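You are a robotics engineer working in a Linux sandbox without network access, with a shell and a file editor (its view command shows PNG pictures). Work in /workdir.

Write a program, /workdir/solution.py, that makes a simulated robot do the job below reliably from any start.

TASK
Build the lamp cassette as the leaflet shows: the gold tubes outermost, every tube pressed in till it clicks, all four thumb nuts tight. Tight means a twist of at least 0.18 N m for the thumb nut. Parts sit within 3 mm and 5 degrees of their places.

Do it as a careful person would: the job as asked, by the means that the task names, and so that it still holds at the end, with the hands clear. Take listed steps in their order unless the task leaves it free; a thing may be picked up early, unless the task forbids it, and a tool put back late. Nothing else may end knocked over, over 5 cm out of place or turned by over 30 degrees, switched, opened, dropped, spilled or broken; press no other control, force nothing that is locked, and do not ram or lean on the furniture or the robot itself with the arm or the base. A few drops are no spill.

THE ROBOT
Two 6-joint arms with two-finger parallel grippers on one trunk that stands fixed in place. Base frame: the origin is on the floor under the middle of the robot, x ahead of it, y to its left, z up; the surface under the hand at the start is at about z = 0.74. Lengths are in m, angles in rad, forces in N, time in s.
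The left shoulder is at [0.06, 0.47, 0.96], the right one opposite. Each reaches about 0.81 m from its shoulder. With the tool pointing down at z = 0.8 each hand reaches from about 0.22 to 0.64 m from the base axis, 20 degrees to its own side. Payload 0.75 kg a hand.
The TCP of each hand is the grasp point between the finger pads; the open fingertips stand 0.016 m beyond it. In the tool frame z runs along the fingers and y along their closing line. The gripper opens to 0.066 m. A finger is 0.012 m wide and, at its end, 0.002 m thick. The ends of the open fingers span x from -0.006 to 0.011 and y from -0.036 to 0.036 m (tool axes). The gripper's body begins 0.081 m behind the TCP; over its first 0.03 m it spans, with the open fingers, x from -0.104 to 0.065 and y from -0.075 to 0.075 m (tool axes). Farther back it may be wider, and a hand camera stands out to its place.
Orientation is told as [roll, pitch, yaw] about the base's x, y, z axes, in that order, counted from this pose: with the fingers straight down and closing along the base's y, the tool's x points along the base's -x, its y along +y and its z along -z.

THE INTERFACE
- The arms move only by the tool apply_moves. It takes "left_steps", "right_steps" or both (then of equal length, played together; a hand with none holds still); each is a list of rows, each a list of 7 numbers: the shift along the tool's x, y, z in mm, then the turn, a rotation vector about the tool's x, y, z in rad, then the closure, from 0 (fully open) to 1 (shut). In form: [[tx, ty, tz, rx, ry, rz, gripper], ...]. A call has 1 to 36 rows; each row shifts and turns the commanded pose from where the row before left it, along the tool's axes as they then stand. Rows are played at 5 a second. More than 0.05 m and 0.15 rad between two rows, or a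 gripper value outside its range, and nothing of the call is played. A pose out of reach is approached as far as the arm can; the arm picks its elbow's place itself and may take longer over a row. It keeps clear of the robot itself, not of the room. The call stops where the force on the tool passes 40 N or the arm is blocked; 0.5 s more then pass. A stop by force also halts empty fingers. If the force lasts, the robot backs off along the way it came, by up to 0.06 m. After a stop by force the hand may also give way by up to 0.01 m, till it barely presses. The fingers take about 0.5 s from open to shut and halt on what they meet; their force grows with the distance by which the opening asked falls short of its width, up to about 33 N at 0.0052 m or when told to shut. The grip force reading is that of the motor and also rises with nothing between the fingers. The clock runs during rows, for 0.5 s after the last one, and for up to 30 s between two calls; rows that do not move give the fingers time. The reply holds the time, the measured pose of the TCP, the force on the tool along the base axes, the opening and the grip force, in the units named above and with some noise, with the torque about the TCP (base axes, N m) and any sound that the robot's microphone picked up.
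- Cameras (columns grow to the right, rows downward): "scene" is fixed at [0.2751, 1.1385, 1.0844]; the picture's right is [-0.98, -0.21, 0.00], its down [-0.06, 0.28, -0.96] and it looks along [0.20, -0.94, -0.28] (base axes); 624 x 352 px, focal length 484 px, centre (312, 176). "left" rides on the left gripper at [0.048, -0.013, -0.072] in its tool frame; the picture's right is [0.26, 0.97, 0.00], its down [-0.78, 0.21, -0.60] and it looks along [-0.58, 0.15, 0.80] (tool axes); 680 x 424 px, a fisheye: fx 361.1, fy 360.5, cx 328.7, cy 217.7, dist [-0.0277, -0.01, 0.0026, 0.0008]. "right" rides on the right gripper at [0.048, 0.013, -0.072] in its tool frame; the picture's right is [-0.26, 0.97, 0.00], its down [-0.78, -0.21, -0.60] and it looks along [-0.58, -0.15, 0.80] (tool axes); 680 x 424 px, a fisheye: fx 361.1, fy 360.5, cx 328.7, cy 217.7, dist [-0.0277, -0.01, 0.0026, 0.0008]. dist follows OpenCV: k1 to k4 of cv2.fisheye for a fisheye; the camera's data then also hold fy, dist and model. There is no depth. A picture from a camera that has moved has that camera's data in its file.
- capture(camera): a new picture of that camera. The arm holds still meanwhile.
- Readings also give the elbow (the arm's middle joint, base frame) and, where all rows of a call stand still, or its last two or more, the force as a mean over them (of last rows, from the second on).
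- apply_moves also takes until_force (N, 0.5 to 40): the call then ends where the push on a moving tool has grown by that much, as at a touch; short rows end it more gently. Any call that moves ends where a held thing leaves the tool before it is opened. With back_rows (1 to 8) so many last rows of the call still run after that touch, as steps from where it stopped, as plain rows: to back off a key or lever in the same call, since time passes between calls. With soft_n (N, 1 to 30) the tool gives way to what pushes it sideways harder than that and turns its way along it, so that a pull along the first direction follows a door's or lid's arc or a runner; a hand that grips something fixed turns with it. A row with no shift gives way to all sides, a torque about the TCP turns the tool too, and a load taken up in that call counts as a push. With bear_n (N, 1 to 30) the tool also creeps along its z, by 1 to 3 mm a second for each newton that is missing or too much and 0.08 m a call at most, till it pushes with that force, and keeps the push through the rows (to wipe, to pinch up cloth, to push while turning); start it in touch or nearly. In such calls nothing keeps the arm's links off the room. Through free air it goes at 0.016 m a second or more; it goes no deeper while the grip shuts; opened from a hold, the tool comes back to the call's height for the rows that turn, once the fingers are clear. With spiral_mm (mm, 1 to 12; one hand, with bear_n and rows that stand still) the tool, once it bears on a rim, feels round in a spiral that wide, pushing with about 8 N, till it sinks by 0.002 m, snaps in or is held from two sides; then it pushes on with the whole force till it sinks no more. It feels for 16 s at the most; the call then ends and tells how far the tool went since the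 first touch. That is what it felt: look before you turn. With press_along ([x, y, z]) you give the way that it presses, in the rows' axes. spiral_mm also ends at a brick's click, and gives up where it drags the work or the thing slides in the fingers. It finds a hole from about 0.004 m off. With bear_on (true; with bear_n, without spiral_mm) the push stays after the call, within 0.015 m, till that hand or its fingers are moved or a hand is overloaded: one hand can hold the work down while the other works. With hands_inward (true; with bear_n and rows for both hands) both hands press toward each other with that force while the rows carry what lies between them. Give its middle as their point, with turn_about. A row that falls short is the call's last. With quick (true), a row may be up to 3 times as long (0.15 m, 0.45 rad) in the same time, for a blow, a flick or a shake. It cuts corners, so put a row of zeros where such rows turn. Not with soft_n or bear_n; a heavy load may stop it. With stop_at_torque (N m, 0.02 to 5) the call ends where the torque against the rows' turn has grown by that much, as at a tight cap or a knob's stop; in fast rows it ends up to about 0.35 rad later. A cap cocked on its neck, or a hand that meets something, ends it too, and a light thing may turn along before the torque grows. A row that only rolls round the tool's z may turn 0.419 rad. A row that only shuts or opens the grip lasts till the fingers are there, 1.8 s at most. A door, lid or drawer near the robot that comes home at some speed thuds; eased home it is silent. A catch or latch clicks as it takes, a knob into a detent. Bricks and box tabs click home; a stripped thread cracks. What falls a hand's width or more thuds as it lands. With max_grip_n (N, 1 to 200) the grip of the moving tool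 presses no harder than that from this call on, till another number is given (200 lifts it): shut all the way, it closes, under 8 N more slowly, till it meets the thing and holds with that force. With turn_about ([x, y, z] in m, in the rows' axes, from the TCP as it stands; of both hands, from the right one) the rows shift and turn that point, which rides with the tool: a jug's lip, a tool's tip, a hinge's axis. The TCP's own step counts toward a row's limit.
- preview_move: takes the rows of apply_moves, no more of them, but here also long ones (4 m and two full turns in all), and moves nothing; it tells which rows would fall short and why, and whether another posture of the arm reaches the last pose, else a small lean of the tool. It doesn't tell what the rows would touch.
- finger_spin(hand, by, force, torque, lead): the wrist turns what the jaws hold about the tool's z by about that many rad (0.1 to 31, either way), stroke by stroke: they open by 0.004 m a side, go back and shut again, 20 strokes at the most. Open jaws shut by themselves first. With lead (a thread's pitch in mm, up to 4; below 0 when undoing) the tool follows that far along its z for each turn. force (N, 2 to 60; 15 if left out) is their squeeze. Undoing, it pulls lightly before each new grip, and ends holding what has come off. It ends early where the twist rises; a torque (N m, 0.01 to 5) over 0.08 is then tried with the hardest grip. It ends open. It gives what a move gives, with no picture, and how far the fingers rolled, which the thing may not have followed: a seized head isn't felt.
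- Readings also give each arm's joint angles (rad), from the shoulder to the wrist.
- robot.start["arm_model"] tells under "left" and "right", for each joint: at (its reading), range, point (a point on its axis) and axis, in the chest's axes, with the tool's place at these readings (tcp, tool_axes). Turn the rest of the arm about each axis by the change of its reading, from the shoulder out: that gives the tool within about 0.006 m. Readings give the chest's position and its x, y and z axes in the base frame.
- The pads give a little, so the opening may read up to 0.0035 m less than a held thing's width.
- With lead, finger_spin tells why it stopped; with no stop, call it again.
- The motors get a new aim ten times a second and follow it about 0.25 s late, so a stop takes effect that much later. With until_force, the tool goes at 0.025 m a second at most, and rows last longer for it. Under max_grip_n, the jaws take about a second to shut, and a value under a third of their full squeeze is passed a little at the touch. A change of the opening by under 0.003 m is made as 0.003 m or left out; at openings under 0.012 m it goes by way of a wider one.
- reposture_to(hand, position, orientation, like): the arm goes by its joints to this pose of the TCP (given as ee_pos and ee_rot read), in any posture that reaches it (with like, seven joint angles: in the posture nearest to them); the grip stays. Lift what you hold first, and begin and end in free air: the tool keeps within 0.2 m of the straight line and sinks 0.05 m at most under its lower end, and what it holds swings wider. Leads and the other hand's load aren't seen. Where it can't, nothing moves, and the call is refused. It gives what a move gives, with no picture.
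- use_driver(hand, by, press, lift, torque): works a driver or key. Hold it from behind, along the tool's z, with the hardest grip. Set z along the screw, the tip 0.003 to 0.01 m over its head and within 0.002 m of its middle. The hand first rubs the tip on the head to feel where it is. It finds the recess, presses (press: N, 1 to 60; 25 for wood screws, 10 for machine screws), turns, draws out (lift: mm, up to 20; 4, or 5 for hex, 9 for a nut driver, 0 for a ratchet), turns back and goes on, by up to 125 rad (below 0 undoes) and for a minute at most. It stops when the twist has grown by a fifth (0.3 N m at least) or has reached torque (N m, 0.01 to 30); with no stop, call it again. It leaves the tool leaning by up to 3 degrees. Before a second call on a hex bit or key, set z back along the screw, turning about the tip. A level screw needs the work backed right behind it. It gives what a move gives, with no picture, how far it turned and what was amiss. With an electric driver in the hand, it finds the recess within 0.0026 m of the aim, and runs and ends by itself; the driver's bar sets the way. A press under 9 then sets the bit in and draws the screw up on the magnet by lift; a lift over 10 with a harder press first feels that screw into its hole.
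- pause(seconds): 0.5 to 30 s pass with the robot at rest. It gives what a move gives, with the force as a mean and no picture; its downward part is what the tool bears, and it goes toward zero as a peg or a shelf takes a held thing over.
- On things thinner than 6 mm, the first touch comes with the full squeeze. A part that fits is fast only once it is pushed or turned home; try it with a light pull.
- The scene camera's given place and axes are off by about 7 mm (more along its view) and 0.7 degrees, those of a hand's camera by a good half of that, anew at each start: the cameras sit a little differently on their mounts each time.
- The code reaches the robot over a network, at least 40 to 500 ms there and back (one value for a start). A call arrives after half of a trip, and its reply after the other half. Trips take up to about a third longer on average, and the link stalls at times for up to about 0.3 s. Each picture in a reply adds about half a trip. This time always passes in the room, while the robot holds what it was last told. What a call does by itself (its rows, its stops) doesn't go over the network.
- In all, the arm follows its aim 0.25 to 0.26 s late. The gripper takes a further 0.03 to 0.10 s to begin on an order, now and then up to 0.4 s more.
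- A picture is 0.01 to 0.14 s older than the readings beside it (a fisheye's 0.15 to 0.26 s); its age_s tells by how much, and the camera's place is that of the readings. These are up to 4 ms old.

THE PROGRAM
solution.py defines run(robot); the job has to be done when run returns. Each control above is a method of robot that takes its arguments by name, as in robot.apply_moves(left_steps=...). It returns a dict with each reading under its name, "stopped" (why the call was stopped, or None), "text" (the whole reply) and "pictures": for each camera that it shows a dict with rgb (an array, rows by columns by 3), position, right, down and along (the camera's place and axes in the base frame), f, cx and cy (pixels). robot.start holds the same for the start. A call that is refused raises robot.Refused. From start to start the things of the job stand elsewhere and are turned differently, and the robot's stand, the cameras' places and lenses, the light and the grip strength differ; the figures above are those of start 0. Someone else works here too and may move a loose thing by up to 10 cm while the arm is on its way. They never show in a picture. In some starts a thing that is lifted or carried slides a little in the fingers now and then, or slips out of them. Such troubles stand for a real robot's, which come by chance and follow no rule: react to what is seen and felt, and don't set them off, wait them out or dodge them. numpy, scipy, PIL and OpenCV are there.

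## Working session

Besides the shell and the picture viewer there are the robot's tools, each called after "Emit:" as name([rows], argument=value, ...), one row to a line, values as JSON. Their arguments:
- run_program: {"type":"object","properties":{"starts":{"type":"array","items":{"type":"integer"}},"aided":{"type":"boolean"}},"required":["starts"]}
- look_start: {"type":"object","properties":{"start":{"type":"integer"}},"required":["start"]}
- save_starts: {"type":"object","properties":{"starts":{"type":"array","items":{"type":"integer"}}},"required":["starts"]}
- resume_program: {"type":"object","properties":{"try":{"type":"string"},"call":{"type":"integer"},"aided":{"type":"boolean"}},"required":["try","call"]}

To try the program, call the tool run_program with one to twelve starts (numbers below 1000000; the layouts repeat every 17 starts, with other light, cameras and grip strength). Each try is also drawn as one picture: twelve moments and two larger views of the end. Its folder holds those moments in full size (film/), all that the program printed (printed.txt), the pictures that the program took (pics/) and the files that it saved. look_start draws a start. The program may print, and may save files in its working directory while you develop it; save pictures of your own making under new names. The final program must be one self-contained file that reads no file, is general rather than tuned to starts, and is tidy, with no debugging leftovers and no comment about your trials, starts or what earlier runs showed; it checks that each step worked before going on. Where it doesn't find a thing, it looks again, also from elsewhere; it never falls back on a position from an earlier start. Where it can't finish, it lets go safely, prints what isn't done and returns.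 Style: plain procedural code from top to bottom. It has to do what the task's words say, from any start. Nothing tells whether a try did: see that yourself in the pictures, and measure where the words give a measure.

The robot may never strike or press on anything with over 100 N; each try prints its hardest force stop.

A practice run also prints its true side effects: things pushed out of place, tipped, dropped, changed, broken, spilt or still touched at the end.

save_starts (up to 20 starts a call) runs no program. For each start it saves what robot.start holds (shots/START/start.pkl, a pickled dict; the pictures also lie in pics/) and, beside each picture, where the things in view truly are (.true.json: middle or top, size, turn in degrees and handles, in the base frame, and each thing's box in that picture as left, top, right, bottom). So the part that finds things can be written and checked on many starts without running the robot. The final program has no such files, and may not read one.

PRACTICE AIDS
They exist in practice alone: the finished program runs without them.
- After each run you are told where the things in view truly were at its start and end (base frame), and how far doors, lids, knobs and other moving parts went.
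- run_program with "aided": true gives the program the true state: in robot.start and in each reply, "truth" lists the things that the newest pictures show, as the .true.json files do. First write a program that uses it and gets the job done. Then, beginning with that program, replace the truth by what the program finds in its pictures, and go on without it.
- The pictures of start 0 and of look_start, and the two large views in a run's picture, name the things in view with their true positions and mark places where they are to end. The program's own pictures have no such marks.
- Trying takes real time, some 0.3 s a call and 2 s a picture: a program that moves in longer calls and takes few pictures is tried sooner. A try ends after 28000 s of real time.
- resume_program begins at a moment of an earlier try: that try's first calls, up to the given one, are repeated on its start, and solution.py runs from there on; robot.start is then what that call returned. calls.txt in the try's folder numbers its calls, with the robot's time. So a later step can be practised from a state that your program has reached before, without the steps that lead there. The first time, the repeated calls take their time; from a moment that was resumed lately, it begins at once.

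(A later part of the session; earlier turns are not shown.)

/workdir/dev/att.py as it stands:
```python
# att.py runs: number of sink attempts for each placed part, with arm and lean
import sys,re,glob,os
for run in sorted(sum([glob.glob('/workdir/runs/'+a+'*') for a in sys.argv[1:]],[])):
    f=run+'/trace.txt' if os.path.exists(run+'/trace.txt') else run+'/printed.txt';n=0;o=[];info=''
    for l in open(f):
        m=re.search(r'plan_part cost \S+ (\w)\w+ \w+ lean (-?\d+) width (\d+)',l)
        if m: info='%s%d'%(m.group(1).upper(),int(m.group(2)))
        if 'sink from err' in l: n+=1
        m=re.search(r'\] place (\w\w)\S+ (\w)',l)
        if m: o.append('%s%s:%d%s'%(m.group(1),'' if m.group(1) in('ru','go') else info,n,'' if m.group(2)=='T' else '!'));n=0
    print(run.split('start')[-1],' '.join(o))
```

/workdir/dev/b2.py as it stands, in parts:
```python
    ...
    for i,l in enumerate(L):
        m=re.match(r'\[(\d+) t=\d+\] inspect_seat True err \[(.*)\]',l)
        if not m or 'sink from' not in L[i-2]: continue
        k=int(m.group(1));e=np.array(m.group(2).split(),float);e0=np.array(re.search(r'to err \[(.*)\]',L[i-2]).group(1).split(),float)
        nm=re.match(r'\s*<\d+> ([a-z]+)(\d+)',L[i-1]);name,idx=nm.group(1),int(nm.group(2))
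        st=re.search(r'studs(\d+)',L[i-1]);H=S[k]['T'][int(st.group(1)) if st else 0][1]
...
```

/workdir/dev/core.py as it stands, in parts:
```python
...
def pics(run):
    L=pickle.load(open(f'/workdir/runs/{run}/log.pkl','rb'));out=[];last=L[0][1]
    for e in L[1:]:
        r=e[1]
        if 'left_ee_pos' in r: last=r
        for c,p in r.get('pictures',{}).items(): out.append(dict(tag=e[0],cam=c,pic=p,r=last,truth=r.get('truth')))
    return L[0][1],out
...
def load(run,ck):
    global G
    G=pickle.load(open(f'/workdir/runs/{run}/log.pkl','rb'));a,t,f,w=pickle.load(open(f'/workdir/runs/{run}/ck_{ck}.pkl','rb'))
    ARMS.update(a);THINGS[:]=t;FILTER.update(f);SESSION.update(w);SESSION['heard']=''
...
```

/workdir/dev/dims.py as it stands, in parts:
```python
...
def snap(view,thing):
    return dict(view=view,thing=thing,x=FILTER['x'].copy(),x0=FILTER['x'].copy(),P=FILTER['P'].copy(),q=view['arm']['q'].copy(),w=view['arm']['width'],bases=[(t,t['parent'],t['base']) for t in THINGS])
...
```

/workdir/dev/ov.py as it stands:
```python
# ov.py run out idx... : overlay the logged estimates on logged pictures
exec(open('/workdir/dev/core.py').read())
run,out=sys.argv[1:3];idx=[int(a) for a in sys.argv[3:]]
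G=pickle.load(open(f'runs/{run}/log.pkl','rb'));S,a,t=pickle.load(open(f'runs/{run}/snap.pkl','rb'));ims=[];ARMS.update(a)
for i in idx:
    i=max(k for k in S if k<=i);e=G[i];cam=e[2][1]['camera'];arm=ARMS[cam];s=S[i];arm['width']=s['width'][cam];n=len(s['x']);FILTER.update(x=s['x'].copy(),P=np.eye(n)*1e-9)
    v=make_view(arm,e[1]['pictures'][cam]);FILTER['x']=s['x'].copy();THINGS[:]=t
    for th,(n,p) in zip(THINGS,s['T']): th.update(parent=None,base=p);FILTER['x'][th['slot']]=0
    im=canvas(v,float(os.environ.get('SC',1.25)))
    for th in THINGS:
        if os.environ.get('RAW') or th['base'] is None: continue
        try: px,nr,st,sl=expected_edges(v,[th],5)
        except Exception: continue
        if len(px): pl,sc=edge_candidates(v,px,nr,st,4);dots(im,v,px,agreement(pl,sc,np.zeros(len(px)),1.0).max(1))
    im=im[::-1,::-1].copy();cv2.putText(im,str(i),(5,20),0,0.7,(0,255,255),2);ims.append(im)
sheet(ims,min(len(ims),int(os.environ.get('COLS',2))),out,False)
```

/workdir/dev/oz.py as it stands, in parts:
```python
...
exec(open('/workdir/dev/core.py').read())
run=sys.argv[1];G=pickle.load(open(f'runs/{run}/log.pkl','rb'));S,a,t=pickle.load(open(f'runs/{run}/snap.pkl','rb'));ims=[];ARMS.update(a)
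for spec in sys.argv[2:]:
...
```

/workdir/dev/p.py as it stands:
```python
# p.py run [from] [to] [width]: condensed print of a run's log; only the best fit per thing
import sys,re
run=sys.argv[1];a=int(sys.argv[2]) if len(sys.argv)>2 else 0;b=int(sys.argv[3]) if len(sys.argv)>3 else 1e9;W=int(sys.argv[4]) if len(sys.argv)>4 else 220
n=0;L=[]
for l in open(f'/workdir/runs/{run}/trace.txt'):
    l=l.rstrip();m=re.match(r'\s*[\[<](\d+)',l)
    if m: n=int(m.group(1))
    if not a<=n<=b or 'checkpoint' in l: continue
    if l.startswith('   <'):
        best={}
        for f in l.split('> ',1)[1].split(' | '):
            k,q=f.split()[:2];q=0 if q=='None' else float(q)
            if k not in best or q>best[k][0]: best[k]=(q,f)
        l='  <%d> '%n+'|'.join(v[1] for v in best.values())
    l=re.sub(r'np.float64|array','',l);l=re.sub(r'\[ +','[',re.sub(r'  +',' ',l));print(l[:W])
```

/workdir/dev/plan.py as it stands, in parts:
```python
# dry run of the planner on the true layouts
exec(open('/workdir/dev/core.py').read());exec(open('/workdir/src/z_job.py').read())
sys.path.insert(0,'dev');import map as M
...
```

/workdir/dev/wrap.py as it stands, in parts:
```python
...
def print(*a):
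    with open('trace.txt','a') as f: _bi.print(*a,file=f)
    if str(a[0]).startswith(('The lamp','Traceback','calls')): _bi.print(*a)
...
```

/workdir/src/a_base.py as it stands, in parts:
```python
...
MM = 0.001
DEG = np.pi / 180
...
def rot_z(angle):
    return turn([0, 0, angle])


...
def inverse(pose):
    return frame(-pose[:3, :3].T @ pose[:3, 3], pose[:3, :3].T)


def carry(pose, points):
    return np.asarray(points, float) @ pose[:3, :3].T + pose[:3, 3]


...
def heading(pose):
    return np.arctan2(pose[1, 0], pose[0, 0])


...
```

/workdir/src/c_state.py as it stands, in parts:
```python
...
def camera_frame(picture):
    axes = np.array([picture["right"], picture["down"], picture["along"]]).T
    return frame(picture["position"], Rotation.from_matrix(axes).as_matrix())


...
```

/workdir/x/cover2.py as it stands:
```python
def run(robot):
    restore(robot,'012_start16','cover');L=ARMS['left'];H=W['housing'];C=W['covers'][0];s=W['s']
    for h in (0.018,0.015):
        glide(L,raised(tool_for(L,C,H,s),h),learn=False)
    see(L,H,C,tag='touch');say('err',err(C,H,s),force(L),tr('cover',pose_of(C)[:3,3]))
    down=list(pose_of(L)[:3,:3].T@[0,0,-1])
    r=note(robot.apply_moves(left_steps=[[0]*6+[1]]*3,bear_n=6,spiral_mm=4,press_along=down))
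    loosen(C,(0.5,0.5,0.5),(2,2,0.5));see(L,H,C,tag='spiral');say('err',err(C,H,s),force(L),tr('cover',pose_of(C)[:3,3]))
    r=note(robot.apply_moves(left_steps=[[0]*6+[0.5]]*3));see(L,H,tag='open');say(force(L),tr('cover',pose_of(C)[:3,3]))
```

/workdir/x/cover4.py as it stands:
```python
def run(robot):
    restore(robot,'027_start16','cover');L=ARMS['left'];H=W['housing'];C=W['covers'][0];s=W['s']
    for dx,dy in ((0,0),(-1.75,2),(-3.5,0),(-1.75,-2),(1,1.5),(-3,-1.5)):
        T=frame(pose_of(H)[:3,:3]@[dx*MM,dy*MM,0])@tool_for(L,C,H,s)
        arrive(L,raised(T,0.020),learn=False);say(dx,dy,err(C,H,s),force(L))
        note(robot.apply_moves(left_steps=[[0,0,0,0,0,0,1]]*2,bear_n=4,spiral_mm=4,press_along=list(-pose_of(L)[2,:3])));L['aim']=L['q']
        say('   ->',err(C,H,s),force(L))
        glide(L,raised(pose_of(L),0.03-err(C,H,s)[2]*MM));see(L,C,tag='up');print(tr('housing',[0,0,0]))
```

```bash
cd /workdir && python3 dev/p.py 044_start128 180 305 150 | head -75
```

```text
 <180> housing0 0.90 [-0.3 -0.4 -0.3]|ruby14 0.95 [-0.6 -0. 0. ]
[180 t=289] place ruby14 True (([0.57, -0.02, -0.03, 0. , -0. ]), ([0.369, 0.097, 0.768], 3.0, 11))
[180 t=289] ===== install ['ruby', 'housing0']
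[180 t=289] plan_part cost 0.1 left ruby16 lean -0 width 11 shift None
 <184> finger 1.00 [-0. 0. 0.]|cradle1 0.84 [-2.4 -3.3 -1. ]|ruby16 0.96 [-0.9 0. 0.3]
 <188> finger 1.00 [0. -0. -0.]|cradle1 0.82 [1.1 -0.1 0.1]|ruby16 0.85 [-0.4 0. 0.2]
 <194> ruby16 0.88 [-1.1 0. -0.9]
[194 t=311] take ruby16 True width 10.6 in hand [0.2 0.12 0.49 -0.11 -0.53 -0.11]
 <198> ruby16 0.97 [-0.9 -0.2 -2. ]|housing0 0.86 [-2.5 -0.8 -0.1]
[198 t=320] inspect_seat True err [-2.52 0.71 79.1 0.03 1.52 0.35]
 <202> ruby16 0.90 [-0. -0.1 -0.3]|housing0 0.86 [-0.2 -0.1 0.2]
[202 t=324] inspect_seat True err [0.98 -1.16 32.74 -0.18 0.21 -0.1 ]
 <206> ruby16 0.90 [-1.1 -0.1 -0.4]|housing0 0.83 [-0.1 0.4 0.1]
[206 t=329] inspect_seat True err [0.39 -0.43 16.39 -0.34 -0.49 -0.1 ]
 <210> ruby16 0.90 [-1.6 0. -0.2]|housing0 0.83 [0.1 -0.1 0.2]
[210 t=334] inspect_seat True err [1.68 -0.06 11.04 -0.1 -2.87 -0.02]
[210 t=334] is_tipped TIPPED
[210 t=334] place ruby16 False (([4.18, -0.07, 11.04, -0.1 , -2.87]), ([0.368, 0.131, 0.779], 3.0, 12))
 <214> ruby16 0.98 [0.2 0.1 0.2]|housing0 0.86 [-0.6 -0.7 -0.2]
[214 t=340] inspect_seat True err [-0.29 0.96 77.36 0.37 0.89 0.37]
 <218> ruby16 0.93 [-0.1 -0. 0.1]|housing0 0.88 [0.2 0.2 -0.1]
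[218 t=344] inspect_seat True err [0.8 -0.3 32.1 -0.09 -0.04 0.15]
 <224> ruby16 0.93 [0.3 0.1 0.7]|housing0 0.83 [-0.2 0.4 0.1]
[224 t=352] inspect_seat True err [-1.36 -0.94 16.24 -0.02 4.75 0.35]
[224 t=352] is_tipped TIPPED
[224 t=352] place ruby16 False (([-3.86, -0.94, 16.32, -0.02, 4.75]), ([0.363, 0.13, 0.785], 3.0, 12))
 <228> ruby16 0.88 [-0.8 -0.1 -0.4]|housing0 0.88 [-0.1 -0.5 -0.2]
[228 t=358] inspect_seat True err [0.43 1. 77.98 -0.04 0.26 -0.15]
 <232> ruby16 0.93 [-0.4 -0.1 -0.1]|housing0 0.85 [-0.4 0. 0. ]
[232 t=362] inspect_seat True err [-0.04 0.27 31.6 0.29 0.02 -0.33]
 <236> ruby16 0.92 [-0.4 0. 0.3]|housing0 0.85 [0.1 -0.1 -0. ]
[236 t=367] inspect_seat True err [1.56 0.82 15.8 -0.21 1.01 0.56]
 <242> ruby16 0.89 [-0.1 0.1 0.5]|housing0 0.85 [-0.1 0.2 0.1]
[242 t=375] inspect_seat True err [0.88 -0.05 11.38 0.07 5.25 0.4 ]
[242 t=375] is_tipped TIPPED
[242 t=375] place ruby16 False (([-1.61, -0.04, 11.19, 0.07, 5.25]), ([0.366, 0.131, 0.78], 3.0, 11))
 <246> ruby16 0.80 [-1.2 -0.3 -1.2]|housing0 0.87 [-0.1 -0.6 -0.2]
[246 t=381] inspect_seat True err [-1.06 -0.38 78.69 -0.21 1.35 -0.91]
 <250> ruby16 0.91 [-0.8 -0. 0.4]|housing0 0.82 [0.2 0.6 0. ]
[250 t=385] inspect_seat True err [0.06 -0.53 30.91 0.34 0.35 -0.17]
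 <254> ruby16 0.87 [-1.3 0.2 0.8]|housing0 0.84 [-0.6 0.2 0.2]
[254 t=390] inspect_seat True err [2.45 0.45 16.18 0.33 1.82 0.42]
 <258> ruby16 0.87 [-0.4 0.1 0.7]|housing0 0.85 [-0.4 0.2 0.2]
[258 t=395] inspect_seat True err [-0.83 -0.06 11.05 0.23 7.42 0.09]
[258 t=395] is_tipped TIPPED
[258 t=395] place ruby16 False (([-3.27, -0.06, 10.5 , 0.23, 7.42]), ([0.363, 0.131, 0.78], 3.0, 11))
 <263> ruby16 0.86 [-1. -0.1 1.4]|housing0 0.87 [-1.1 -1.9 0.8]
[263 t=408] inspect_seat True err [1.29 0.46 77.74 0.47 -1.12 0.27]
 <267> ruby16 0.91 [0.1 0. 0.2]|housing0 0.82 [0.3 0.1 -0.3]
[267 t=412] inspect_seat True err [0.5 1.62 30.32 -0.38 0.05 -0.21]
 <273> ruby16 0.96 [3. -0. -0.7]|housing0 0.82 [-0.1 -0.3 -0. ]
[273 t=420] inspect_seat True err [4.18 0.88 15.8 -0.11 -5.23 -0.7 ]
[273 t=420] is_tipped TIPPED
[273 t=420] place ruby16 False (([6.51, 0.89, 14.9 , -8.19, 0.18]), ([0.371, 0.133, 0.784], -178.0, 8))
 <277> ruby16 0.88 [1.8 -0.1 -1.5]|housing0 0.83 [-0.3 -0. 0.7]
[277 t=426] inspect_seat True err [1.74 2.1 77.92 0.22 1.51 0.22]
 <281> ruby16 0.93 [3. -0.2 -3.4]|housing0 0.80 [-0. -0. -0.3]
[281 t=431] inspect_seat True err [4.46 1.7 32.58 1.23 -0.06 -0.21]
 <285> ruby16 0.91 [-1.3 -0.1 0.8]|housing0 0.80 [-0.3 -0.3 -0.2]
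[285 t=436] inspect_seat True err [0.02 0.52 17.23 0.2 5.49 0.5 ]
[285 t=436] is_tipped TIPPED
[285 t=436] place ruby16 False (([-2.23, 0.47, 18.33, -8.59, 0.32]), ([0.361, 0.132, 0.785], -176.0, 9))
 <289> ruby16 0.91 [-1.1 -0. 1.8]|housing0 0.86 [0. 0.4 0.3]
[289 t=441] inspect_seat True err [-1.53 1.76 77.49 -0.35 -0.51 0.51]
 <293> ruby16 0.90 [-1.8 0.1 1.4]|housing0 0.81 [-0.1 -0. -0.1]
[293 t=446] inspect_seat True err [-1.02 1.58 30.68 -0.44 0.26 0.11]
 <297> ruby16 0.89 [-1.1 0.2 1.3]|housing0 0.83 [-0.2 0. -0.1]
[297 t=451] inspect_seat True err [0.24 1.66 15.55 -0.57 -0.35 0.12]
 <303> ruby16 0.90 [-0.3 0. 0.9]|housing0 0.83 [0.1 -0.2 -0.1]
[303 t=458] inspect_seat True err [-0.46 0.24 10.66 -0.8 -4.9 -0.42]
[303 t=458] is_tipped TIPPED
[303 t=458] place ruby16 False (([1.85, 0.28, 9.72, -7.68, 1.26]), ([0.368, 0.132, 0.779], -177.0, 7))
```

```bash
cd /workdir && python3 dev/att.py 043 | grep -oE "gu[LR][-0-9]+:[0-9]!?" | tr '\n' ' '; echo; python3 dev/p.py 044_start122 361 529 185 | grep -v "^ <3[78]" | cut -c1-185 | head -42
```

```text
guR-20:1 guR20:1 guR15:1 guR15:7! guR15:2 guR10:4 guR10:1 guR5:1 guR10:1 guR10:1 guR10:1! guL-5:1 guR10:1 
 <361> housing0 0.87 [0.4 -0.7 -0.1]|gold12 0.94 [-0.5 -0.1 0. ]
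[361 t=406] place gold12 True (([-0.52, 0.1 , -0.02, 0. , -0. ]), ([0.451, 0.1, 0.768], 91.0, 11))
[361 t=406] ===== install ['guard', 'housing0']
[361 t=406] plan_part cost 11.8 right guard2 lean 10 width 11 shift [0.09 0. 0. ]
 <366> finger 0.99 [0. 0. 0.]|guard2 0.94 [3.4 0.5 -8.3]
[376 t=427] take guard2 True width 11.4 in hand [0.59 -0.07 -1.34 -0.22 0.04 0.14]
[385 t=445] stroke left True [-7.1, 27.3, 6.6] tips z 18.7 lean 22
 <390> housing0 0.79 [-6.3 1.5 1.4]
[394 t=457] stroke left True [2.0, 16.9, 5.5] tips z 26.4 lean 20
 <398> housing0 0.92 [-6. -1.8 -2.5]|cradle1 0.67 [1.4 -6.4 0.2]|cover3 0.97 [-4.7 3.6 -1.3]
[398 t=463] shove [0.09 0. 0. ] -> (([382.14, 18.32]), (-86.64857897901709)) true ([0.371, 0.009, 0.771], -88.0, 0)
 <403> guard2 0.75 [0.1 0.1 -0.1]|housing0 0.79 [2.5 10.5 0.4]
[403 t=475] inspect_seat True err [-0.98 6.75 80.58 0.39 0.13 0.41]
 <407> guard2 0.79 [0.5 0. -0.2]|housing0 0.87 [-0.4 0.5 0.1]
[407 t=478] inspect_seat True err [0.13 -0.9 33.82 -0.06 -0.26 -0.01]
 <411> guard2 0.84 [0.1 -0. 0. ]|housing0 0.84 [0.4 0.1 -0.1]
[411 t=482] inspect_seat True err [-1.32 -1.15 14.73 0.22 0.39 -0.06]
 <415> guard2 0.83 [0. 0. 0.1]|housing0 0.84 [0.4 -0.1 -0.1]
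[415 t=485] inspect_seat True err [-1.11 -1.65 12.34 0.01 0.11 0.21]
[421 t=491] sink from err [0.4 0.32 9.23 -0.2 -0.07 -0.11] dz [-2.2 -2.5 -2.9 -3.2] dxy [0.6 0.6 0.6] to err [-0.25 1.03 6.06 -0.03 0.06 -0.39]
[427 t=496] sink from err [1.36 -0.48 8.23 -0.15 -0.1 0.36] dz [-1.9 -2.4 -2.9 -4.5] dxy [0.5 0.1 0.5] to err [1.39 0.22 3.76 0.01 -0.2 0.13]
[434 t=502] sink from err [-0.55 1.43 9.39 0.07 -0.19 -0.17] dz [-1.5 -3. -3.5 -4.6 -5. ] dxy [0.6 0.3 0.4] to err [-1.7 1.21 4.4 0.19 0.11 -0.3 ]
[441 t=508] sink from err [-0.97 -0.69 10.08 0.32 0.2 0.08] dz [-1.5 -2.1 -3.2 -5.5 -5.6] dxy [0.2 0.3 0.4] to err [-1.36 0.23 4.52 0.61 0.42 0.09]
[447 t=513] sink from err [2.04 0.32 8.47 -0.09 0.03 0.02] dz [-1.7 -2.2 -3.5 -4. ] dxy [0.4 0.5 0.7] to err [1.18 0.64 4.48 0.08 0.14 0.03]
[454 t=519] sink from err [-2.13 0.38 9.22 -0.14 0.04 -0.01] dz [-1.7 -4.3 -4.6 -4.8 -4.5] dxy [0.4 0.5 0.2] to err [-2.94 0.94 4.69 0.21 0.22 -0.13]
[460 t=524] sink from err [3.24 -2.98 8.35 -0.35 -0.44 -0.13] dz [-2.1 -2.4 -2.4 -2.5] dxy [0.2 0.4 0.4] to err [1.53 -1.5 5.8 -0.05 -0.05 -0.19]
[460 t=524] place guard2 False (([1.53, -1.5 , 5.8 , -0.08, 0.07]), ([0.37, 0.012, 0.803], 92.0, 0))
 <464> guard2 0.81 [-0.3 0.4 0. ]|housing0 0.80 [-0.2 0.4 0.2]
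[464 t=529] inspect_seat True err [-1.97 -1.27 81.75 -0.92 1.25 0.04]
 <468> guard2 0.81 [0.1 -0.2 0.1]|housing0 0.85 [-0.1 0.1 -0.1]
[468 t=532] inspect_seat True err [-0.87 -1.58 34.06 -0.25 -0.36 0.07]
 <472> guard2 0.85 [-0. -0.2 0.1]|housing0 0.86 [0.3 0.2 0.1]
[472 t=536] inspect_seat True err [-1.67 -1.35 13.76 0.34 0.12 0.19]
 <476> guard2 0.84 [0. -0.1 0. ]|housing0 0.86 [0.3 0.2 -0.1]
[476 t=539] inspect_seat True err [-1.87 -0.67 14.53 0.13 0.2 0.23]
[482 t=545] sink from err [-0.38 0.49 9.43 0.14 0.2 0.29] dz [-1.5 -1.7 -2.7 -3.4] dxy [0.5 0.5 0.2] to err [-1.1 0.94 5.99 0.42 0.15 0.16]
[489 t=551] sink from err [-0.29 1.22 9.29 -0.05 -0.1 -0.23] dz [-2.3 -3.5 -4.1 -4.6 -4.5] dxy [0.6 0.2 0.2] to err [-1.19 1.67 4.73 0.24 0.06 -0.23]
[496 t=557] sink from err [-0.23 -0.78 10.5 0.24 0.01 -0.07] dz [-1.5 -2.8 -3.3 -5.8 -5.8] dxy [0.3 0.1 0.7] to err [-0.39 0.41 4.69 0.4 -0.01 0.05]
[503 t=563] sink from err [1.09 0.18 8.89 0.24 0.11 -0.05] dz [-2.7 -4.2 -4.4 -4.9 -5. ] dxy [0.6 0.8 0.8] to err [1.61 0.52 3.85 0.24 0.1 0.1 ]
[509 t=568] sink from err [-1.95 0.94 8.77 -0.37 0.01 -0.03] dz [-3. -3.4 -3.7 -4.2] dxy [0.9 0.9 0.5] to err [-2.25 0.86 4.61 -0.15 0.12 -0.02]
[516 t=574] sink from err [0.91 -1.94 10.7 0.12 0.02 -0.1 ] dz [-1.6 -3.2 -3.7 -4.8 -4.8] dxy [0.2 0.3 0.3] to err [0.45 -1.35 5.92 0.29 0.14 -0.31]
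[523 t=580] sink from err [1.38 1.87 7.35 -0.1 -0.13 0.08] dz [-3.7 -4.4 -4.6 -4.8 -4.8] dxy [1. 1. 0.7] to err [1.48 1.4 2.5 -0.17 -0.19 0.23]
```

```bash
cd /workdir && python3 dev/p.py 044_start122 524 529 185; for s in 127 132; do echo == $s; grep -A200 "install \['guard" runs/044_start$s/trace.txt | grep -B200 -m1 "install \['cover" | grep -E "take|sink|place|inspect" | sed -E 's/  +/ /g; s/dxy \[[^]]*\]//; s/\[ /[/g' | cut -c1-175; done; for s in 123 129; do echo == $s; grep -E "\] (shove|place g|place c)" runs/044_start$s/trace.txt | sed -E 's/np.float64|array//g; s/  +/ /g' | cut -c1-150; done
```

```text
 <525> guard2 0.94 [-0.2 -0.1 0.1]|housing0 0.84 [-0.1 -0.2 -0.1]
[525 t=581] inspect_seat True err [0.55 0.28 2.31 0.03 0.34 0.16]
 <529> housing0 0.85 [-0.9 0.5 -1. ]|guard2 0.95 [0.3 -0.6 -1. ]
[529 t=586] place guard2 True (([0.37, 0.61, 0.71, -0. , -0. ]), ([0.372, 0.01, 0.793], 92.0, 0))
[529 t=586] ===== install ['cover', 'studs6']
[529 t=586] plan_part cost 0.1 left cover3 lean -0 width 52 shift None
== 127
[443 t=481] take guard2 True width 11.6 in hand [-0.66 0.17 -1.14 0.65 -0.51 -0.03]
[497 t=561] inspect_seat True err [1.08 1.02 80.66 -0.69 -0.06 -0.69]
[501 t=564] inspect_seat True err [1.14 -2.37 31.31 -0.72 -0.67 0.56]
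[505 t=568] inspect_seat True err [0.64 -1.37 12.84 -0.13 -0.16 0.12]
[509 t=571] inspect_seat True err [0.14 -1.08 14.85 -0.18 -0.35 -0.37]
[515 t=576] sink from err [0.03 0.36 8.75 0.1 -0.07 0.2 ] dz [-1.3 -2.4 -2.7 -3.4]  to err [-0.6 0.94 5.38 0.35 0.12 -0.08]
[522 t=582] sink from err [0.48 0.57 9.55 0.01 0.28 -0.07] dz [-2.4 -4.2 -5.1 -5.3 -5.4]  to err [0.29 0.92 4.18 0.31 0.3 -0.25]
[528 t=587] sink from err [-1.4 0.34 8.52 0.11 0.02 -0.15] dz [-1.9 -2.9 -3.3 -4.3]  to err [-1.76 0.8 4.25 0.42 0.22 -0.16]
[535 t=593] sink from err [0.69 -1.31 8.89 -0.13 -0.05 0.24] dz [-1. -1.9 -3.1 -4.8 -4.9]  to err [0.27 0.14 3.99 0.34 0.13 0.14]
[542 t=599] sink from err [1.03 1.92 9.54 0.04 -0.08 -0.19] dz [-3.1 -4.2 -5.1 -5.4 -5.4]  to err [0.17 1.39 4.19 0.22 -0.1 -0.23]
[549 t=604] sink from err [-1.76 -1.17 9.15 0.01 0.15 -0.01] dz [-1.7 -2.8 -3.8 -4.9 -5.1]  to err [-1.65 0.03 4.08 0.28 0.01 -0.07]
[556 t=610] sink from err [1.81 -0.23 9.17 0.1 -0.08 0.02] dz [-2.2 -4.3 -5. -5.6 -6.6]  to err [1.46 0.53 2.58 0.39 0.01 -0.05]
[558 t=611] inspect_seat True err [1.02 -0.42 2.21 0.15 0.57 -0.18]
[562 t=616] place guard2 True (array([0.19, 0.07, 0.34, 0. , -0. ]), ([0.385, 0.011, 0.793], -83.0, 0))
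== 132
[429 t=636] take guard2 True width 11.3 in hand [0.37 0.14 -1.4 0.2 -0.41 -0.16]
[433 t=644] inspect_seat True err [0.43 -0.81 80.56 -0.42 -0.73 -0.4 ]
[437 t=649] inspect_seat True err [0.57 0.43 33.28 -0.2 -0.49 0.11]
[441 t=653] inspect_seat True err [-0.6 0.94 13.25 -0.25 -0.04 0.04]
[443 t=656] inspect_seat True err [-0.34 0.56 12.46 -0.31 -0.07 0.14]
[449 t=663] sink from err [-0.16 0.33 8.89 0.17 0.35 -0.18] dz [-1.7 -3.3 -3.7 -4.3]  to err [-0.27 -0.22 4.54 0.01 0.23 -0.2 ]
[455 t=670] sink from err [-1.06 0. 8.63 -0.1 -0.05 -0.17] dz [-1.1 -2.4 -2.8 -4.2]  to err [-2.19 -0.31 4.46 0.11 0.13 -0.28]
[462 t=678] sink from err [1.22 -0.76 9.26 0.07 0. -0.15] dz [-2. -3.6 -4.6 -5. -5.5]  to err [0.35 0.04 3.78 0.4 0.13 -0.12]
[467 t=684] sink from err [-0.4 1.82 9.83 0.14 -0.18 0.23] dz [-1.2 -1.8 -2. ]  to err [-0.83 1.93 7.85 0.3 -0.11 0.3 ]
[473 t=691] sink from err [-0.55 -1.33 8.74 -0.04 -0. -0.01] dz [-2.1 -3.5 -3.7 -4.3]  to err [-1.16 -0.9 4.47 0.17 0.13 -0.29]
[480 t=699] sink from err [1.61 0.17 8.94 -0.1 0.21 0. ] dz [-2.5 -3.4 -3.7 -5. -6.8]  to err [0.64 -0.18 2.13 0.07 0.21 0.08]
[482 t=700] inspect_seat True err [-0.53 0.57 2.18 0.09 0.5 0.09]
[486 t=706] place guard2 True (array([0.39, 0.93, 0.72, -0. , -0. ]), ([0.369, 0.022, 0.793], 97.0, 0))
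== 123
[60 t=97] shove [0. 0.09 0. ] -> (([413.49, 163.51]), (82.7073146021045)) true ([0.409, 0.161, 0.771], 83.0, 0)
[291 t=339] place gold12 True (([-0.45, -0.25, -0.03, -0. , 0. ]), ([0.494, 0.151, 0.768], -97.0, 11))
[333 t=383] place gold15 True (([-0.95, 0.09, -0.03, 0. , -0. ]), ([0.325, 0.172, 0.768], -97.0, 12))
[372 t=449] shove [-0.09 -0. -0. ] -> (([401.57, 81.62]), (83.42290420986708)) true ([0.398, 0.077, 0.771], 83.0, 0)
[433 t=510] place guard2 False (([ 3.89, -1.2 , 4.27, -0.03, -0.45]), ([0.398, 0.079, 0.805], -97.0, 1))
[477 t=549] place guard2 False (([-0.98, 0.41, 3.62, 0.07, -0.97]), ([0.398, 0.078, 0.795], -97.0, 1))
[539 t=605] place guard2 False (([ 0.12, -1.13, 4.55, 0.07, -0.02]), ([0.398, 0.079, 0.806], -97.0, 0))
[597 t=658] place guard2 False (([ 2.16, -1.41, 4.68, -0.25, 0.07]), ([0.398, 0.08, 0.805], -97.0, 0))
[610 t=684] shove [-0.03 -0. -0. ] -> (([398.19, 56.89]), (83.21487013284089)) true ([0.395, 0.052, 0.771], 83.0, 0)
[671 t=746] place guard2 False (([ 4.04, 3.24, 2.36, 4.14, -1.09]), ([0.392, 0.059, 0.794], -97.0, 4))
[722 t=803] place guard2 True (([-0. , -0.67, -0.01, -0. , 0. ]), ([0.394, 0.053, 0.793], -97.0, 0))
[772 t=863] place cover3 True (([ 0.13, 0.02, -0.06, 0. , -0. ]), ([0.406, 0.15, 0.795], 83.0, 0))
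[835 t=935] place cover5 False (([-1.03, -1.64, 17.79, 0.22, 0.29]), ([0.381, -0.04, 0.817], -97.0, 1))
[884 t=980] place cover5 False (([-1.54, -1.94, 17.19, 0.38, 0.27]), ([0.382, -0.041, 0.817], -97.0, 1))
[933 t=1025] place cover5 False (([-1.93, -1.9 , 17.1 , 0.28, 0.07]), ([0.381, -0.041, 0.816], -97.0, 1))
[977 t=1066] place cover5 False (([ 0.25, 3.07, 17.93, 0.07, 0.29]), ([0.382, -0.04, 0.817], -97.0, 1))
[1026 t=1111] place cover5 False (([-0.17, -3.24, 17.74, -0.01, 0.19]), ([0.382, -0.04, 0.819], -97.0, 1))
[1073 t=1154] place cover5 False (([ 0.24, 3.19, 17.37, 0.13, 0.33]), ([0.382, -0.04, 0.816], -97.0, 1))
[1119 t=1196] place cover5 False (([-3.78, 0.59, 17.88, 0.12, -0.09]), ([0.382, -0.039, 0.817], -97.0, 0))
[1196 t=1276] place cover5 False (([ 2.08, -1.6 , 16.65, 0.13, -0.32]), ([0.383, -0.04, 0.818], -97.0, 1))
[1242 t=1319] place cover5 False (([ 1.5 , -1.37, 18.22, -0.01, 0.23]), ([0.383, -0.04, 0.818], -97.0, 1))
[1299 t=1370] place cover5 True (([ 0.32, -0.05, -0.02, -0. , -0. ]), ([0.383, -0.043, 0.795], -97.0, 0))
[1517 t=1633] shove [0.1 0. 0. ] -> (([414.46, 152.6 ]), (82.01749006455064)) true ([0.411, 0.149, 0.771], 82.0, 0)
[1837 t=2126] shove [-0.14 -0. -0. ] -> (([400.16, 24.37]), (84.05595355495281)) true ([0.395, 0.021, 0.771], 84.0, 0)
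== 129
[60 t=111] shove [-0. -0.12 -0. ] -> (([356.09, 86.61]), (-86.78561056099565)) true ([0.35, 0.092, 0.77], -87.0, 1)
[313 t=410] place gold15 True (([ 0.63, -0.09, -0.01, -0. , -0. ]), ([0.265, 0.087, 0.765], -87.0, 15))
[359 t=464] place gold12 True (([ 0.31, 0.22, -0.04, -0. , -15.69]), ([0.434, 0.097, 0.768], -87.0, 4))
[438 t=563] place guard2 False (([ 1.06, -0.4 , 6. , 0.26, -0.14]), ([0.348, 0.096, 0.804], -87.0, 1))
[500 t=625] place guard2 False (([-2.8 , 0.03, 3.83, 0.4 , -0.02]), ([0.348, 0.095, 0.803], -87.0, 1))
[561 t=687] place guard2 False (([1.67, 0.68, 3.88, 0.18, 0.2 ]), ([0.348, 0.096, 0.804], -87.0, 1))
[623 t=749] place guard2 False (([-2.68, -0.31, 4.12, -0.13, -0.13]), ([0.348, 0.096, 0.805], -87.0, 1))
[680 t=806] place guard2 False (([0.26, 0.57, 3.8 , 1.86, 0.2 ]), ([0.349, 0.092, 0.793], -87.0, 1))
[718 t=845] place guard2 False (([-0.67, 0.75, 3.77, -2.08, -0.03]), ([0.349, 0.092, 0.793], -87.0, 1))
[777 t=906] place guard2 True (([-0.06, -0.54, -0.1 , -0. , 0. ]), ([0.349, 0.092, 0.792], -87.0, 1))
[849 t=993] place cover3 True (([ 0.17, -0.27, -0.04, -0. , 0. ]), ([0.344, 0.189, 0.793], 93.0, 1))
[924 t=1084] place cover5 True (([ 0.08, -0.16, -0.1 , 0. , -0. ]), ([0.354, -0.005, 0.793], -87.0, 1))
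[1403 t=1770] shove [0.04 0. 0. ] -> (([359.86, 36.78]), (-87.05279154424927)) true ([0.351, 0.044, 0.77], -86.0, 1)
```

```bash
cd /workdir && cat > dev/b3.py <<'E'
# b3.py runs: estimate minus truth of the held part relative to the housing at each inspection, (ahead,left,up) of the camera, by height over the seat
exec(open('/workdir/dev/core.py').read())
import re
np.set_printoptions(precision=1)
CEN=dict(ruby=(0,0,0),gold=(0,0,0),guard=(0,0,13),cover=(0,0,9.6),nut=(0,0,9));out={}
for run in sorted(sum([glob.glob('/workdir/runs/'+a+'*') for a in sys.argv[1:]],[])):
    S,a,t=pickle.load(open(f'{run}/snap.pkl','rb'));G=pickle.load(open(f'{run}/log.pkl','rb'));L=open(run+'/trace.txt').read().split('\n');first_call=True
    for i,l in enumerate(L):
        if '] take ' in l: first_call=True;n=0
        if '] place ' in l: first_call=False
        m=re.match(r'\[(\d+) t=\d+\] inspect_seat True err \[(.*)\]',l)
        if not m or not first_call: continue
        k=int(m.group(1));nm=re.match(r'\s*<\d+> ([a-z]+)(\d+)',L[i-1]);name,idx=nm.group(1),int(nm.group(2));n+=1
        H=S[k]['T'][0][1];P=S[k]['T'][idx][1];T=G[k][1]['truth'];c=carry(P,np.multiply(CEN[name],MM));h=carry(H,[0,0,0.031])
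        th=[x for x in T if 'housing' in x['name']];tp=[x for x in T if name in x['name']]
        if not th or not tp or th[0]['tilt']>0: continue
        tp=min(tp,key=lambda x:np.linalg.norm(np.subtract(x['centre'],th[0]['centre'])-(c-h)))
        d=np.subtract(tp['centre'],th[0]['centre']);dy=(heading(H)-th[0]['yaw']*DEG+np.pi/2)%np.pi-np.pi/2
        e=((c-h)-rot_z(dy if abs(dy)>0.5*DEG else 0)@d)/MM
        cam=G[k][2][1]['camera'];tool=camera_frame(G[k][1]['pictures'][cam])@inverse(a[cam]['mount'])
        R=rot_z(-np.arctan2(-tool[1,0],-tool[0,0]));lean=-np.degrees(np.arcsin(tool[2,0]))
        out.setdefault(('tube' if name in('ruby','gold') else name,min(n,5)),[]).append(np.r_[R@e,lean,int(run.split('start')[1])])
for k,v in sorted(out.items()):
    v=np.array(v);print(k,len(v),'mean',v.mean(0)[:3],'sd',v.std(0)[:3])
    if k==(os.environ.get('K'),4): print(v.T)
E
K=guard python3 dev/b3.py 044; echo; K=guard python3 dev/b3.py 043 | grep -vE "nut|cover"
```

```text
('cover', 1) 24 mean [-0.6  0.5 -0.4] sd [1.7 1.  1.6]
('cover', 2) 24 mean [-0.7  0.3 -0.5] sd [1.6 1.  1.7]
('cover', 3) 24 mean [-0.7  0.1 -0.4] sd [1.4 1.  1.4]
('cover', 4) 24 mean [-0.8  0.1 -0.2] sd [1.4 1.  1.4]
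('cover', 5) 21 mean [-0.5  0.  -0.4] sd [0.7 0.9 1.2]
('guard', 1) 13 mean [-0.5  0.5  1.3] sd [1.1 0.6 0.5]
('guard', 2) 13 mean [-0.1  0.3  1.3] sd [0.9 0.6 0.3]
('guard', 3) 13 mean [-0.3  0.3  1.1] sd [0.7 0.6 0.3]
('guard', 4) 13 mean [-0.4  0.4  1.1] sd [0.9 0.6 0.4]
[[ -0.3  -0.8   0.2  -2.   -1.9  -0.1  -1.1  -0.2  -0.1   1.4   0.1  -0.5  -0.5]
 [ -0.2   1.5   0.5   0.6   0.3   0.8   0.1   0.6   1.5  -0.2  -0.3   0.5  -0.8]
 [  0.7   1.5   1.3   1.2   0.8   0.7   1.7   0.9   1.3   0.4   1.9   1.4   0.7]
 [  6.2  26.8   2.2   9.6  33.1   1.3  10.2  12.5  25.9  -2.2  30.3  13.5  11.1]
 [117.  119.  120.  122.  123.  123.  127.  128.  130.  130.  131.  132.  133. ]]
('guard', 5) 11 mean [0.  0.4 1. ] sd [0.6 0.7 0.3]
('nut', 1) 44 mean [-0.2  0.   0.4] sd [1.  1.1 0.9]
('nut', 2) 44 mean [-0.2  0.2  0.3] sd [1.  1.  0.9]
('nut', 3) 44 mean [-0.5  0.1  0.2] sd [1.  1.  0.7]
('nut', 4) 44 mean [-0.4  0.3  0.2] sd [0.9 0.9 0.8]
('nut', 5) 43 mean [-0.5  0.1 -0.2] sd [1.  1.1 0.8]
('tube', 1) 68 mean [0.1 0.1 0.5] sd [1.3 0.5 1.1]
('tube', 2) 68 mean [ 0.1 -0.   0.5] sd [1.3 0.4 1. ]
('tube', 3) 68 mean [ 0.1 -0.   0.4] sd [1.2 0.5 1. ]
('tube', 4) 64 mean [0.2 0.  0.4] sd [1.1 0.5 1.2]
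('tube', 5) 33 mean [ 0.4  0.1 -0.3] sd [1.  0.5 1.2]

('guard', 1) 11 mean [ 0.7 -0.1  1.3] sd [2.4 0.7 0.5]
('guard', 2) 11 mean [ 0.7 -0.   1.2] sd [2.8 0.5 0.3]
('guard', 3) 11 mean [0.5 0.2 1.2] sd [1.5 0.3 0.3]
('guard', 4) 11 mean [0.4 0.1 1.1] sd [1.3 0.3 0.3]
[[  0.2   0.7  -0.3   2.6  -0.7  -0.6  -0.7   3.2  -0.2  -0.1   0.2]
 [  0.1  -0.4   0.2  -0.2  -0.1   0.2   0.6  -0.    0.4   0.4   0. ]
 [  1.2   0.8   0.7   1.2   1.2   1.    1.4   0.7   1.6   0.8   1.4]
 [-19.5  23.3  17.3  15.4   7.9  10.7   7.7   8.7  10.6 -10.   10. ]
 [102.  104.  107.  108.  109.  110.  111.  115.  117.  117.  118. ]]
('guard', 5) 10 mean [ 0.6 -0.1  1.1] sd [1.2 0.4 0.1]
('tube', 1) 62 mean [0.7 0.1 0.7] sd [1.9 0.5 0.6]
('tube', 2) 62 mean [0.9 0.1 0.7] sd [2.1 0.4 0.6]
('tube', 3) 62 mean [1.2 0.  0.3] sd [2.2 0.5 0.8]
('tube', 4) 61 mean [1.4 0.1 0.3] sd [2.2 0.6 1. ]
('tube', 5) 45 mean [ 1.4 -0.1 -0.2] sd [2.3 0.5 0.9]
```

```bash
cd /workdir && grep -l "spiral" x/*.py dev/*.py src_bak*/*.py 2>/dev/null | head; grep -il "spiral\|felt" runs/*/printed.txt runs/*/calls.txt 2>/dev/null | head -20; ls x; grep -ih "spiral\|felt" runs/*/printed.txt | cut -c1-330 | head -20
```

```text
x/cover2.py
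x/cover4.py
dev/e41.py
runs/016_start16/printed.txt
common.py
cover2.py
cover3.py
cover4.py
guard1.py
noise.py
nut1.py
nut2.py
nut3.py
nut4.py
push.py
push2.py
raw.py
repost.py
servo.py
survey.py
sv.py
trunk.py
trunk2.py
tube1.py
[5 t=102] see spiral housing 0.48 [-0.1 -1.8  1.7] | cover 0.80 [ 0.1 -0.3 -0.3]
```

```bash
cd /workdir && python3 dev/p.py 044_start123 772 850 170 | sed -E 's/dxy \[[^]]*\]//' | head -24; python3 dev/ov.py 044_start123 v/a.png 790 800
```

```text
 <772> housing0 0.84 [0.9 0.2 0.1]|cover3 0.92 [0.2 0. 0.8]
[772 t=863] place cover3 True (([0.13, 0.02, -0.06, 0. , -0. ]), ([0.406, 0.15, 0.795], 83.0, 0))
[772 t=863] ===== install ['cover', 'studs6']
[772 t=863] plan_part cost 0.9 right cover5 lean -0 width 52 shift None
 <777> finger 0.97 [0. -0. 0.]|cover5 0.97 [-1.9 1.2 0. ]
 <781> finger 1.00 [0. -0. 0.]|cover5 0.86 [0.2 -1.1 -0.3]
 <789> cover5 0.78 [1.5 -0.3 -1.9]
[789 t=890] take cover5 True width 51.3 in hand [1.44 -0.15 -1.06 0.31 -0.16 0.08]
 <793> cover5 0.80 [0.4 0. 0.2]|housing0 0.70 [1. -0.6 0.3]|studs6 0.06 [-0.4 -0.1 0. ]
[793 t=897] inspect_seat True err [-12.75 -1.17 59.24 -0.37 -0.55 0.02]
 <797> cover5 0.80 [0.5 -0. -0.1]|housing0 0.72 [0.1 0.1 -0.4]|studs6 0.08 [-0.4 0. 0. ]
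[797 t=901] inspect_seat True err [-12.58 0.21 43.39 -0.07 -0.11 0. ]
 <801> cover5 0.78 [0.1 0.1 -0.1]|housing0 0.67 [-0.3 -0.4 -0.8]|studs6 None [0. 0. 0.]
[801 t=904] inspect_seat True err [-0.52 -1. 23.29 0.3 -0.14 -0.25]
 <803> cover5 0.78 [0.2 0. -0.1]|housing0 0.66 [0.1 -0. -0. ]|studs6 None [0. 0. 0.]
[803 t=906] inspect_seat True err [-0.28 -1.27 22.79 0.28 -0.15 -0.25]
[808 t=910] sink from err [-0.4 -0.51 18.32 -0.29 0.21 0.16] dz [-0.7 -0.8 -0.7]  to err [-1.1 -0.34 17.59 0.16 0.3 0.04]
[813 t=915] sink from err [0.45 -0.36 18.78 0.16 0.18 -0.02] dz [-1. -1.5 -1.5]  to err [0.33 -0.76 17.26 0.27 0.12 0.04]
[818 t=920] sink from err [0.26 0.65 18.36 -0.03 0.02 -0.06] dz [-0.4 -0.8 -0.9]  to err [-0.36 0.78 17.45 0.26 0.12 -0.12]
[823 t=924] sink from err [-0.21 -0.94 18.34 -0.04 -0.1 -0.17] dz [-0.5 -0.5 -1. ]  to err [-1.71 -0.53 17.34 0.26 0.12 0.17]
[827 t=928] sink from err [1.91 -0.32 17.79 -0.04 -0.38 0.06] dz [-0.1 -0.2]  to err [1.24 0.05 17.6 0.08 -0.27 0.06]
[831 t=932] sink from err [-1.43 1.14 18.05 -0.02 0.08 0.06] dz [-0.3 -0.4]  to err [-1.44 1.19 17.65 0.09 0.13 0.06]
[835 t=935] sink from err [-0.37 -1.62 18.06 0.09 0.06 -0.07] dz [-0.5 -0.3]  to err [-1.03 -1.64 17.79 0.22 0.29 0.03]
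[835 t=935] place cover5 False (([-1.03, -1.64, 17.79, 0.22, 0.29]), ([0.381, -0.04, 0.817], -97.0, 1))
```

View /workdir/v/a.png

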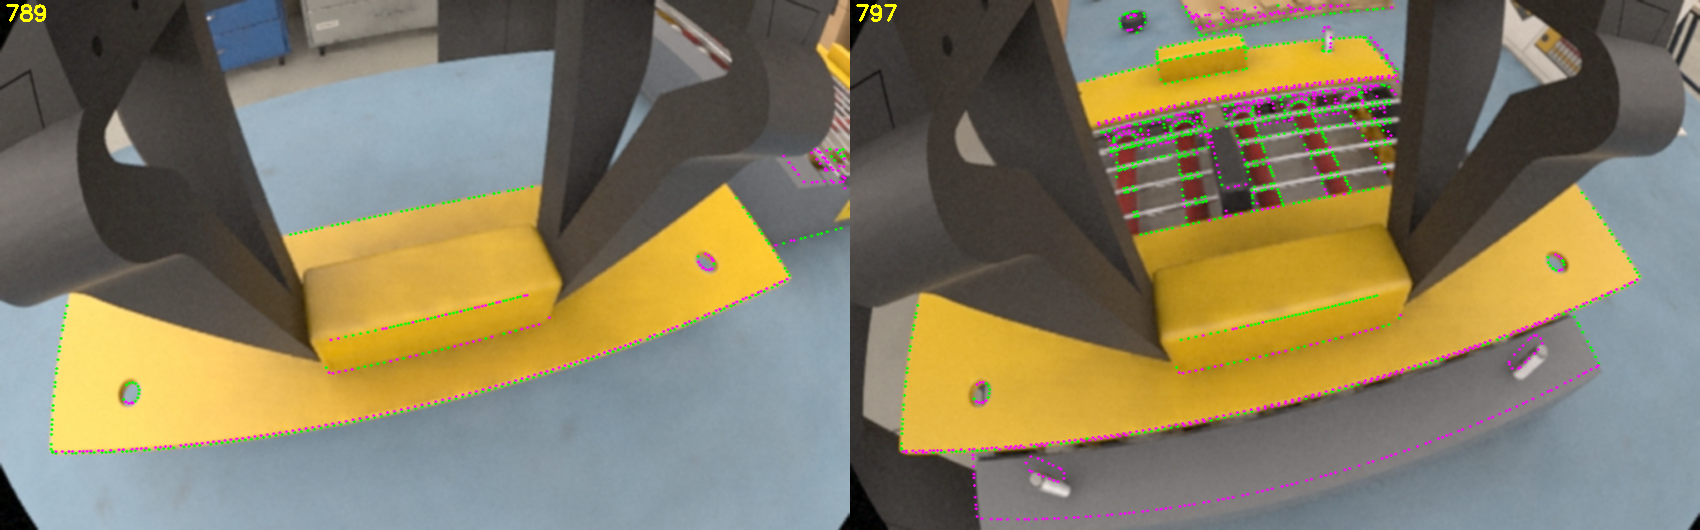

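```bash
cd /workdir && grep -n -i -B3 -A6 "spiral" x/cover2.py x/cover4.py | cut -c1-220 | head -60; for r in runs/*; do [ -f $r/log.pkl ] && [ ${r:5:3} -lt 030 ] && python3 - $r <<'E'
import pickle,sys
try: L=pickle.load(open(sys.argv[1]+'/log.pkl','rb'))
except Exception: sys.exit()
for e in L:
    if len(e)>2 and e[2] and 'spiral_mm' in e[2][1]: print(sys.argv[1],{k:v for k,v in e[2][1].items() if 'steps' not in k},[l for l in e[1].get('text','').split('\n') if not l.startswith(('time','left_','right_','chest','stops so','left j','right j'))])
E
done 2>&1 | cut -c1-420 | head -20
```

```text
x/cover2.py-4-        glide(L,raised(tool_for(L,C,H,s),h),learn=False)
x/cover2.py-5-    see(L,H,C,tag='touch');say('err',err(C,H,s),force(L),tr('cover',pose_of(C)[:3,3]))
x/cover2.py-6-    down=list(pose_of(L)[:3,:3].T@[0,0,-1])
x/cover2.py:7:    r=note(robot.apply_moves(left_steps=[[0]*6+[1]]*3,bear_n=6,spiral_mm=4,press_along=down))
x/cover2.py:8:    loosen(C,(0.5,0.5,0.5),(2,2,0.5));see(L,H,C,tag='spiral');say('err',err(C,H,s),force(L),tr('cover',pose_of(C)[:3,3]))
x/cover2.py-9-    r=note(robot.apply_moves(left_steps=[[0]*6+[0.5]]*3));see(L,H,tag='open');say(force(L),tr('cover',pose_of(C)[:3,3]))
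--
x/cover4.py-3-    for dx,dy in ((0,0),(-1.75,2),(-3.5,0),(-1.75,-2),(1,1.5),(-3,-1.5)):
x/cover4.py-4-        T=frame(pose_of(H)[:3,:3]@[dx*MM,dy*MM,0])@tool_for(L,C,H,s)
x/cover4.py-5-        arrive(L,raised(T,0.020),learn=False);say(dx,dy,err(C,H,s),force(L))
x/cover4.py:6:        note(robot.apply_moves(left_steps=[[0,0,0,0,0,0,1]]*2,bear_n=4,spiral_mm=4,press_along=list(-pose_of(L)[2,:3])));L['aim']=L['q']
x/cover4.py-7-        say('   ->',err(C,H,s),force(L))
x/cover4.py-8-        glide(L,raised(pose_of(L),0.03-err(C,H,s)[2]*MM));see(L,C,tag='up');print(tr('housing',[0,0,0]))
Traceback (most recent call last):
  File "<stdin>", line 5, in <module>
KeyError: 1
Traceback (most recent call last):
  File "<stdin>", line 5, in <module>
KeyError: 1
Traceback (most recent call last):
  File "<stdin>", line 5, in <module>
KeyError: 1
runs/016_start16 {'bear_n': 6, 'spiral_mm': 4, 'press_along': [np.float64(0.17512717422140897), np.float64(-0.0005524882424795496), np.float64(0.9845456655767503)]} ['the left tool went since the first touch: [0.0004, 0.0012, -0.0003]', 'stopped in row 3 (left hand): the force on the tool passed its limit at 40 N (the readings are from after the stop); the commanded pose is now the measured one']
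runs/028_start16 {'bear_n': 4, 'spiral_mm': 4, 'press_along': [np.float64(-0.26594559054257344), np.float64(0.0025685114345918615), np.float64(0.9639846189747905)]} ['the left tool went since the first touch: [-0.0025, 0.0012, -0.0014]']
runs/028_start16 {'bear_n': 4, 'spiral_mm': 4, 'press_along': [np.float64(-0.27251646194144175), np.float64(0.010475341227959388), np.float64(0.9620940937335997)]} ['the left tool went since the first touch: [0.0002, 0.0002, -0.0114]', 'stopped in row 2 (left hand): it sank and bears again, or is held from two sides; the commanded pose is now the measured one']
runs/028_start16 {'bear_n': 4, 'spiral_mm': 4, 'press_along': [np.float64(-0.2717666964534197), np.float64(0.005011964558284704), np.float64(0.962350114516573)]} ['the left tool went since the first touch: [0.0003, 0.0067, -0.0228]', 'stopped in row 2 (left hand): it sank and bears again, or is held from two sides; the commanded pose is now the measured one']
runs/028_start16 {'bear_n': 4, 'spiral_mm': 4, 'press_along': [np.float64(-0.264497324058287), np.float64(0.0031487592653520586), np.float64(0.9643812787902377)]} ['the left tool went since the first touch: [-0.0087, -0.0028, -0.0012]']
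runs/028_start16 {'bear_n': 4, 'spiral_mm': 4, 'press_along': [np.float64(-0.2643407172344739), np.float64(0.002874422525810539), np.float64(0.9644250737652496)]} ['the left tool went since the first touch: [-0.0054, 0.0022, -0.0183]', 'stopped in row 2 (left hand): it sank and bears again, or is held from two sides; the commanded pose is now the measured one']
runs/028_start16 {'bear_n': 4, 'spiral_mm': 4, 'press_along': [np.float64(-0.26144347285447744), np.float64(0.004887714591272628), np.float64(0.9652064135447216)]} ['the left tool went since the first touch: [-0.0087, -0.0031, -0.0005]']
```

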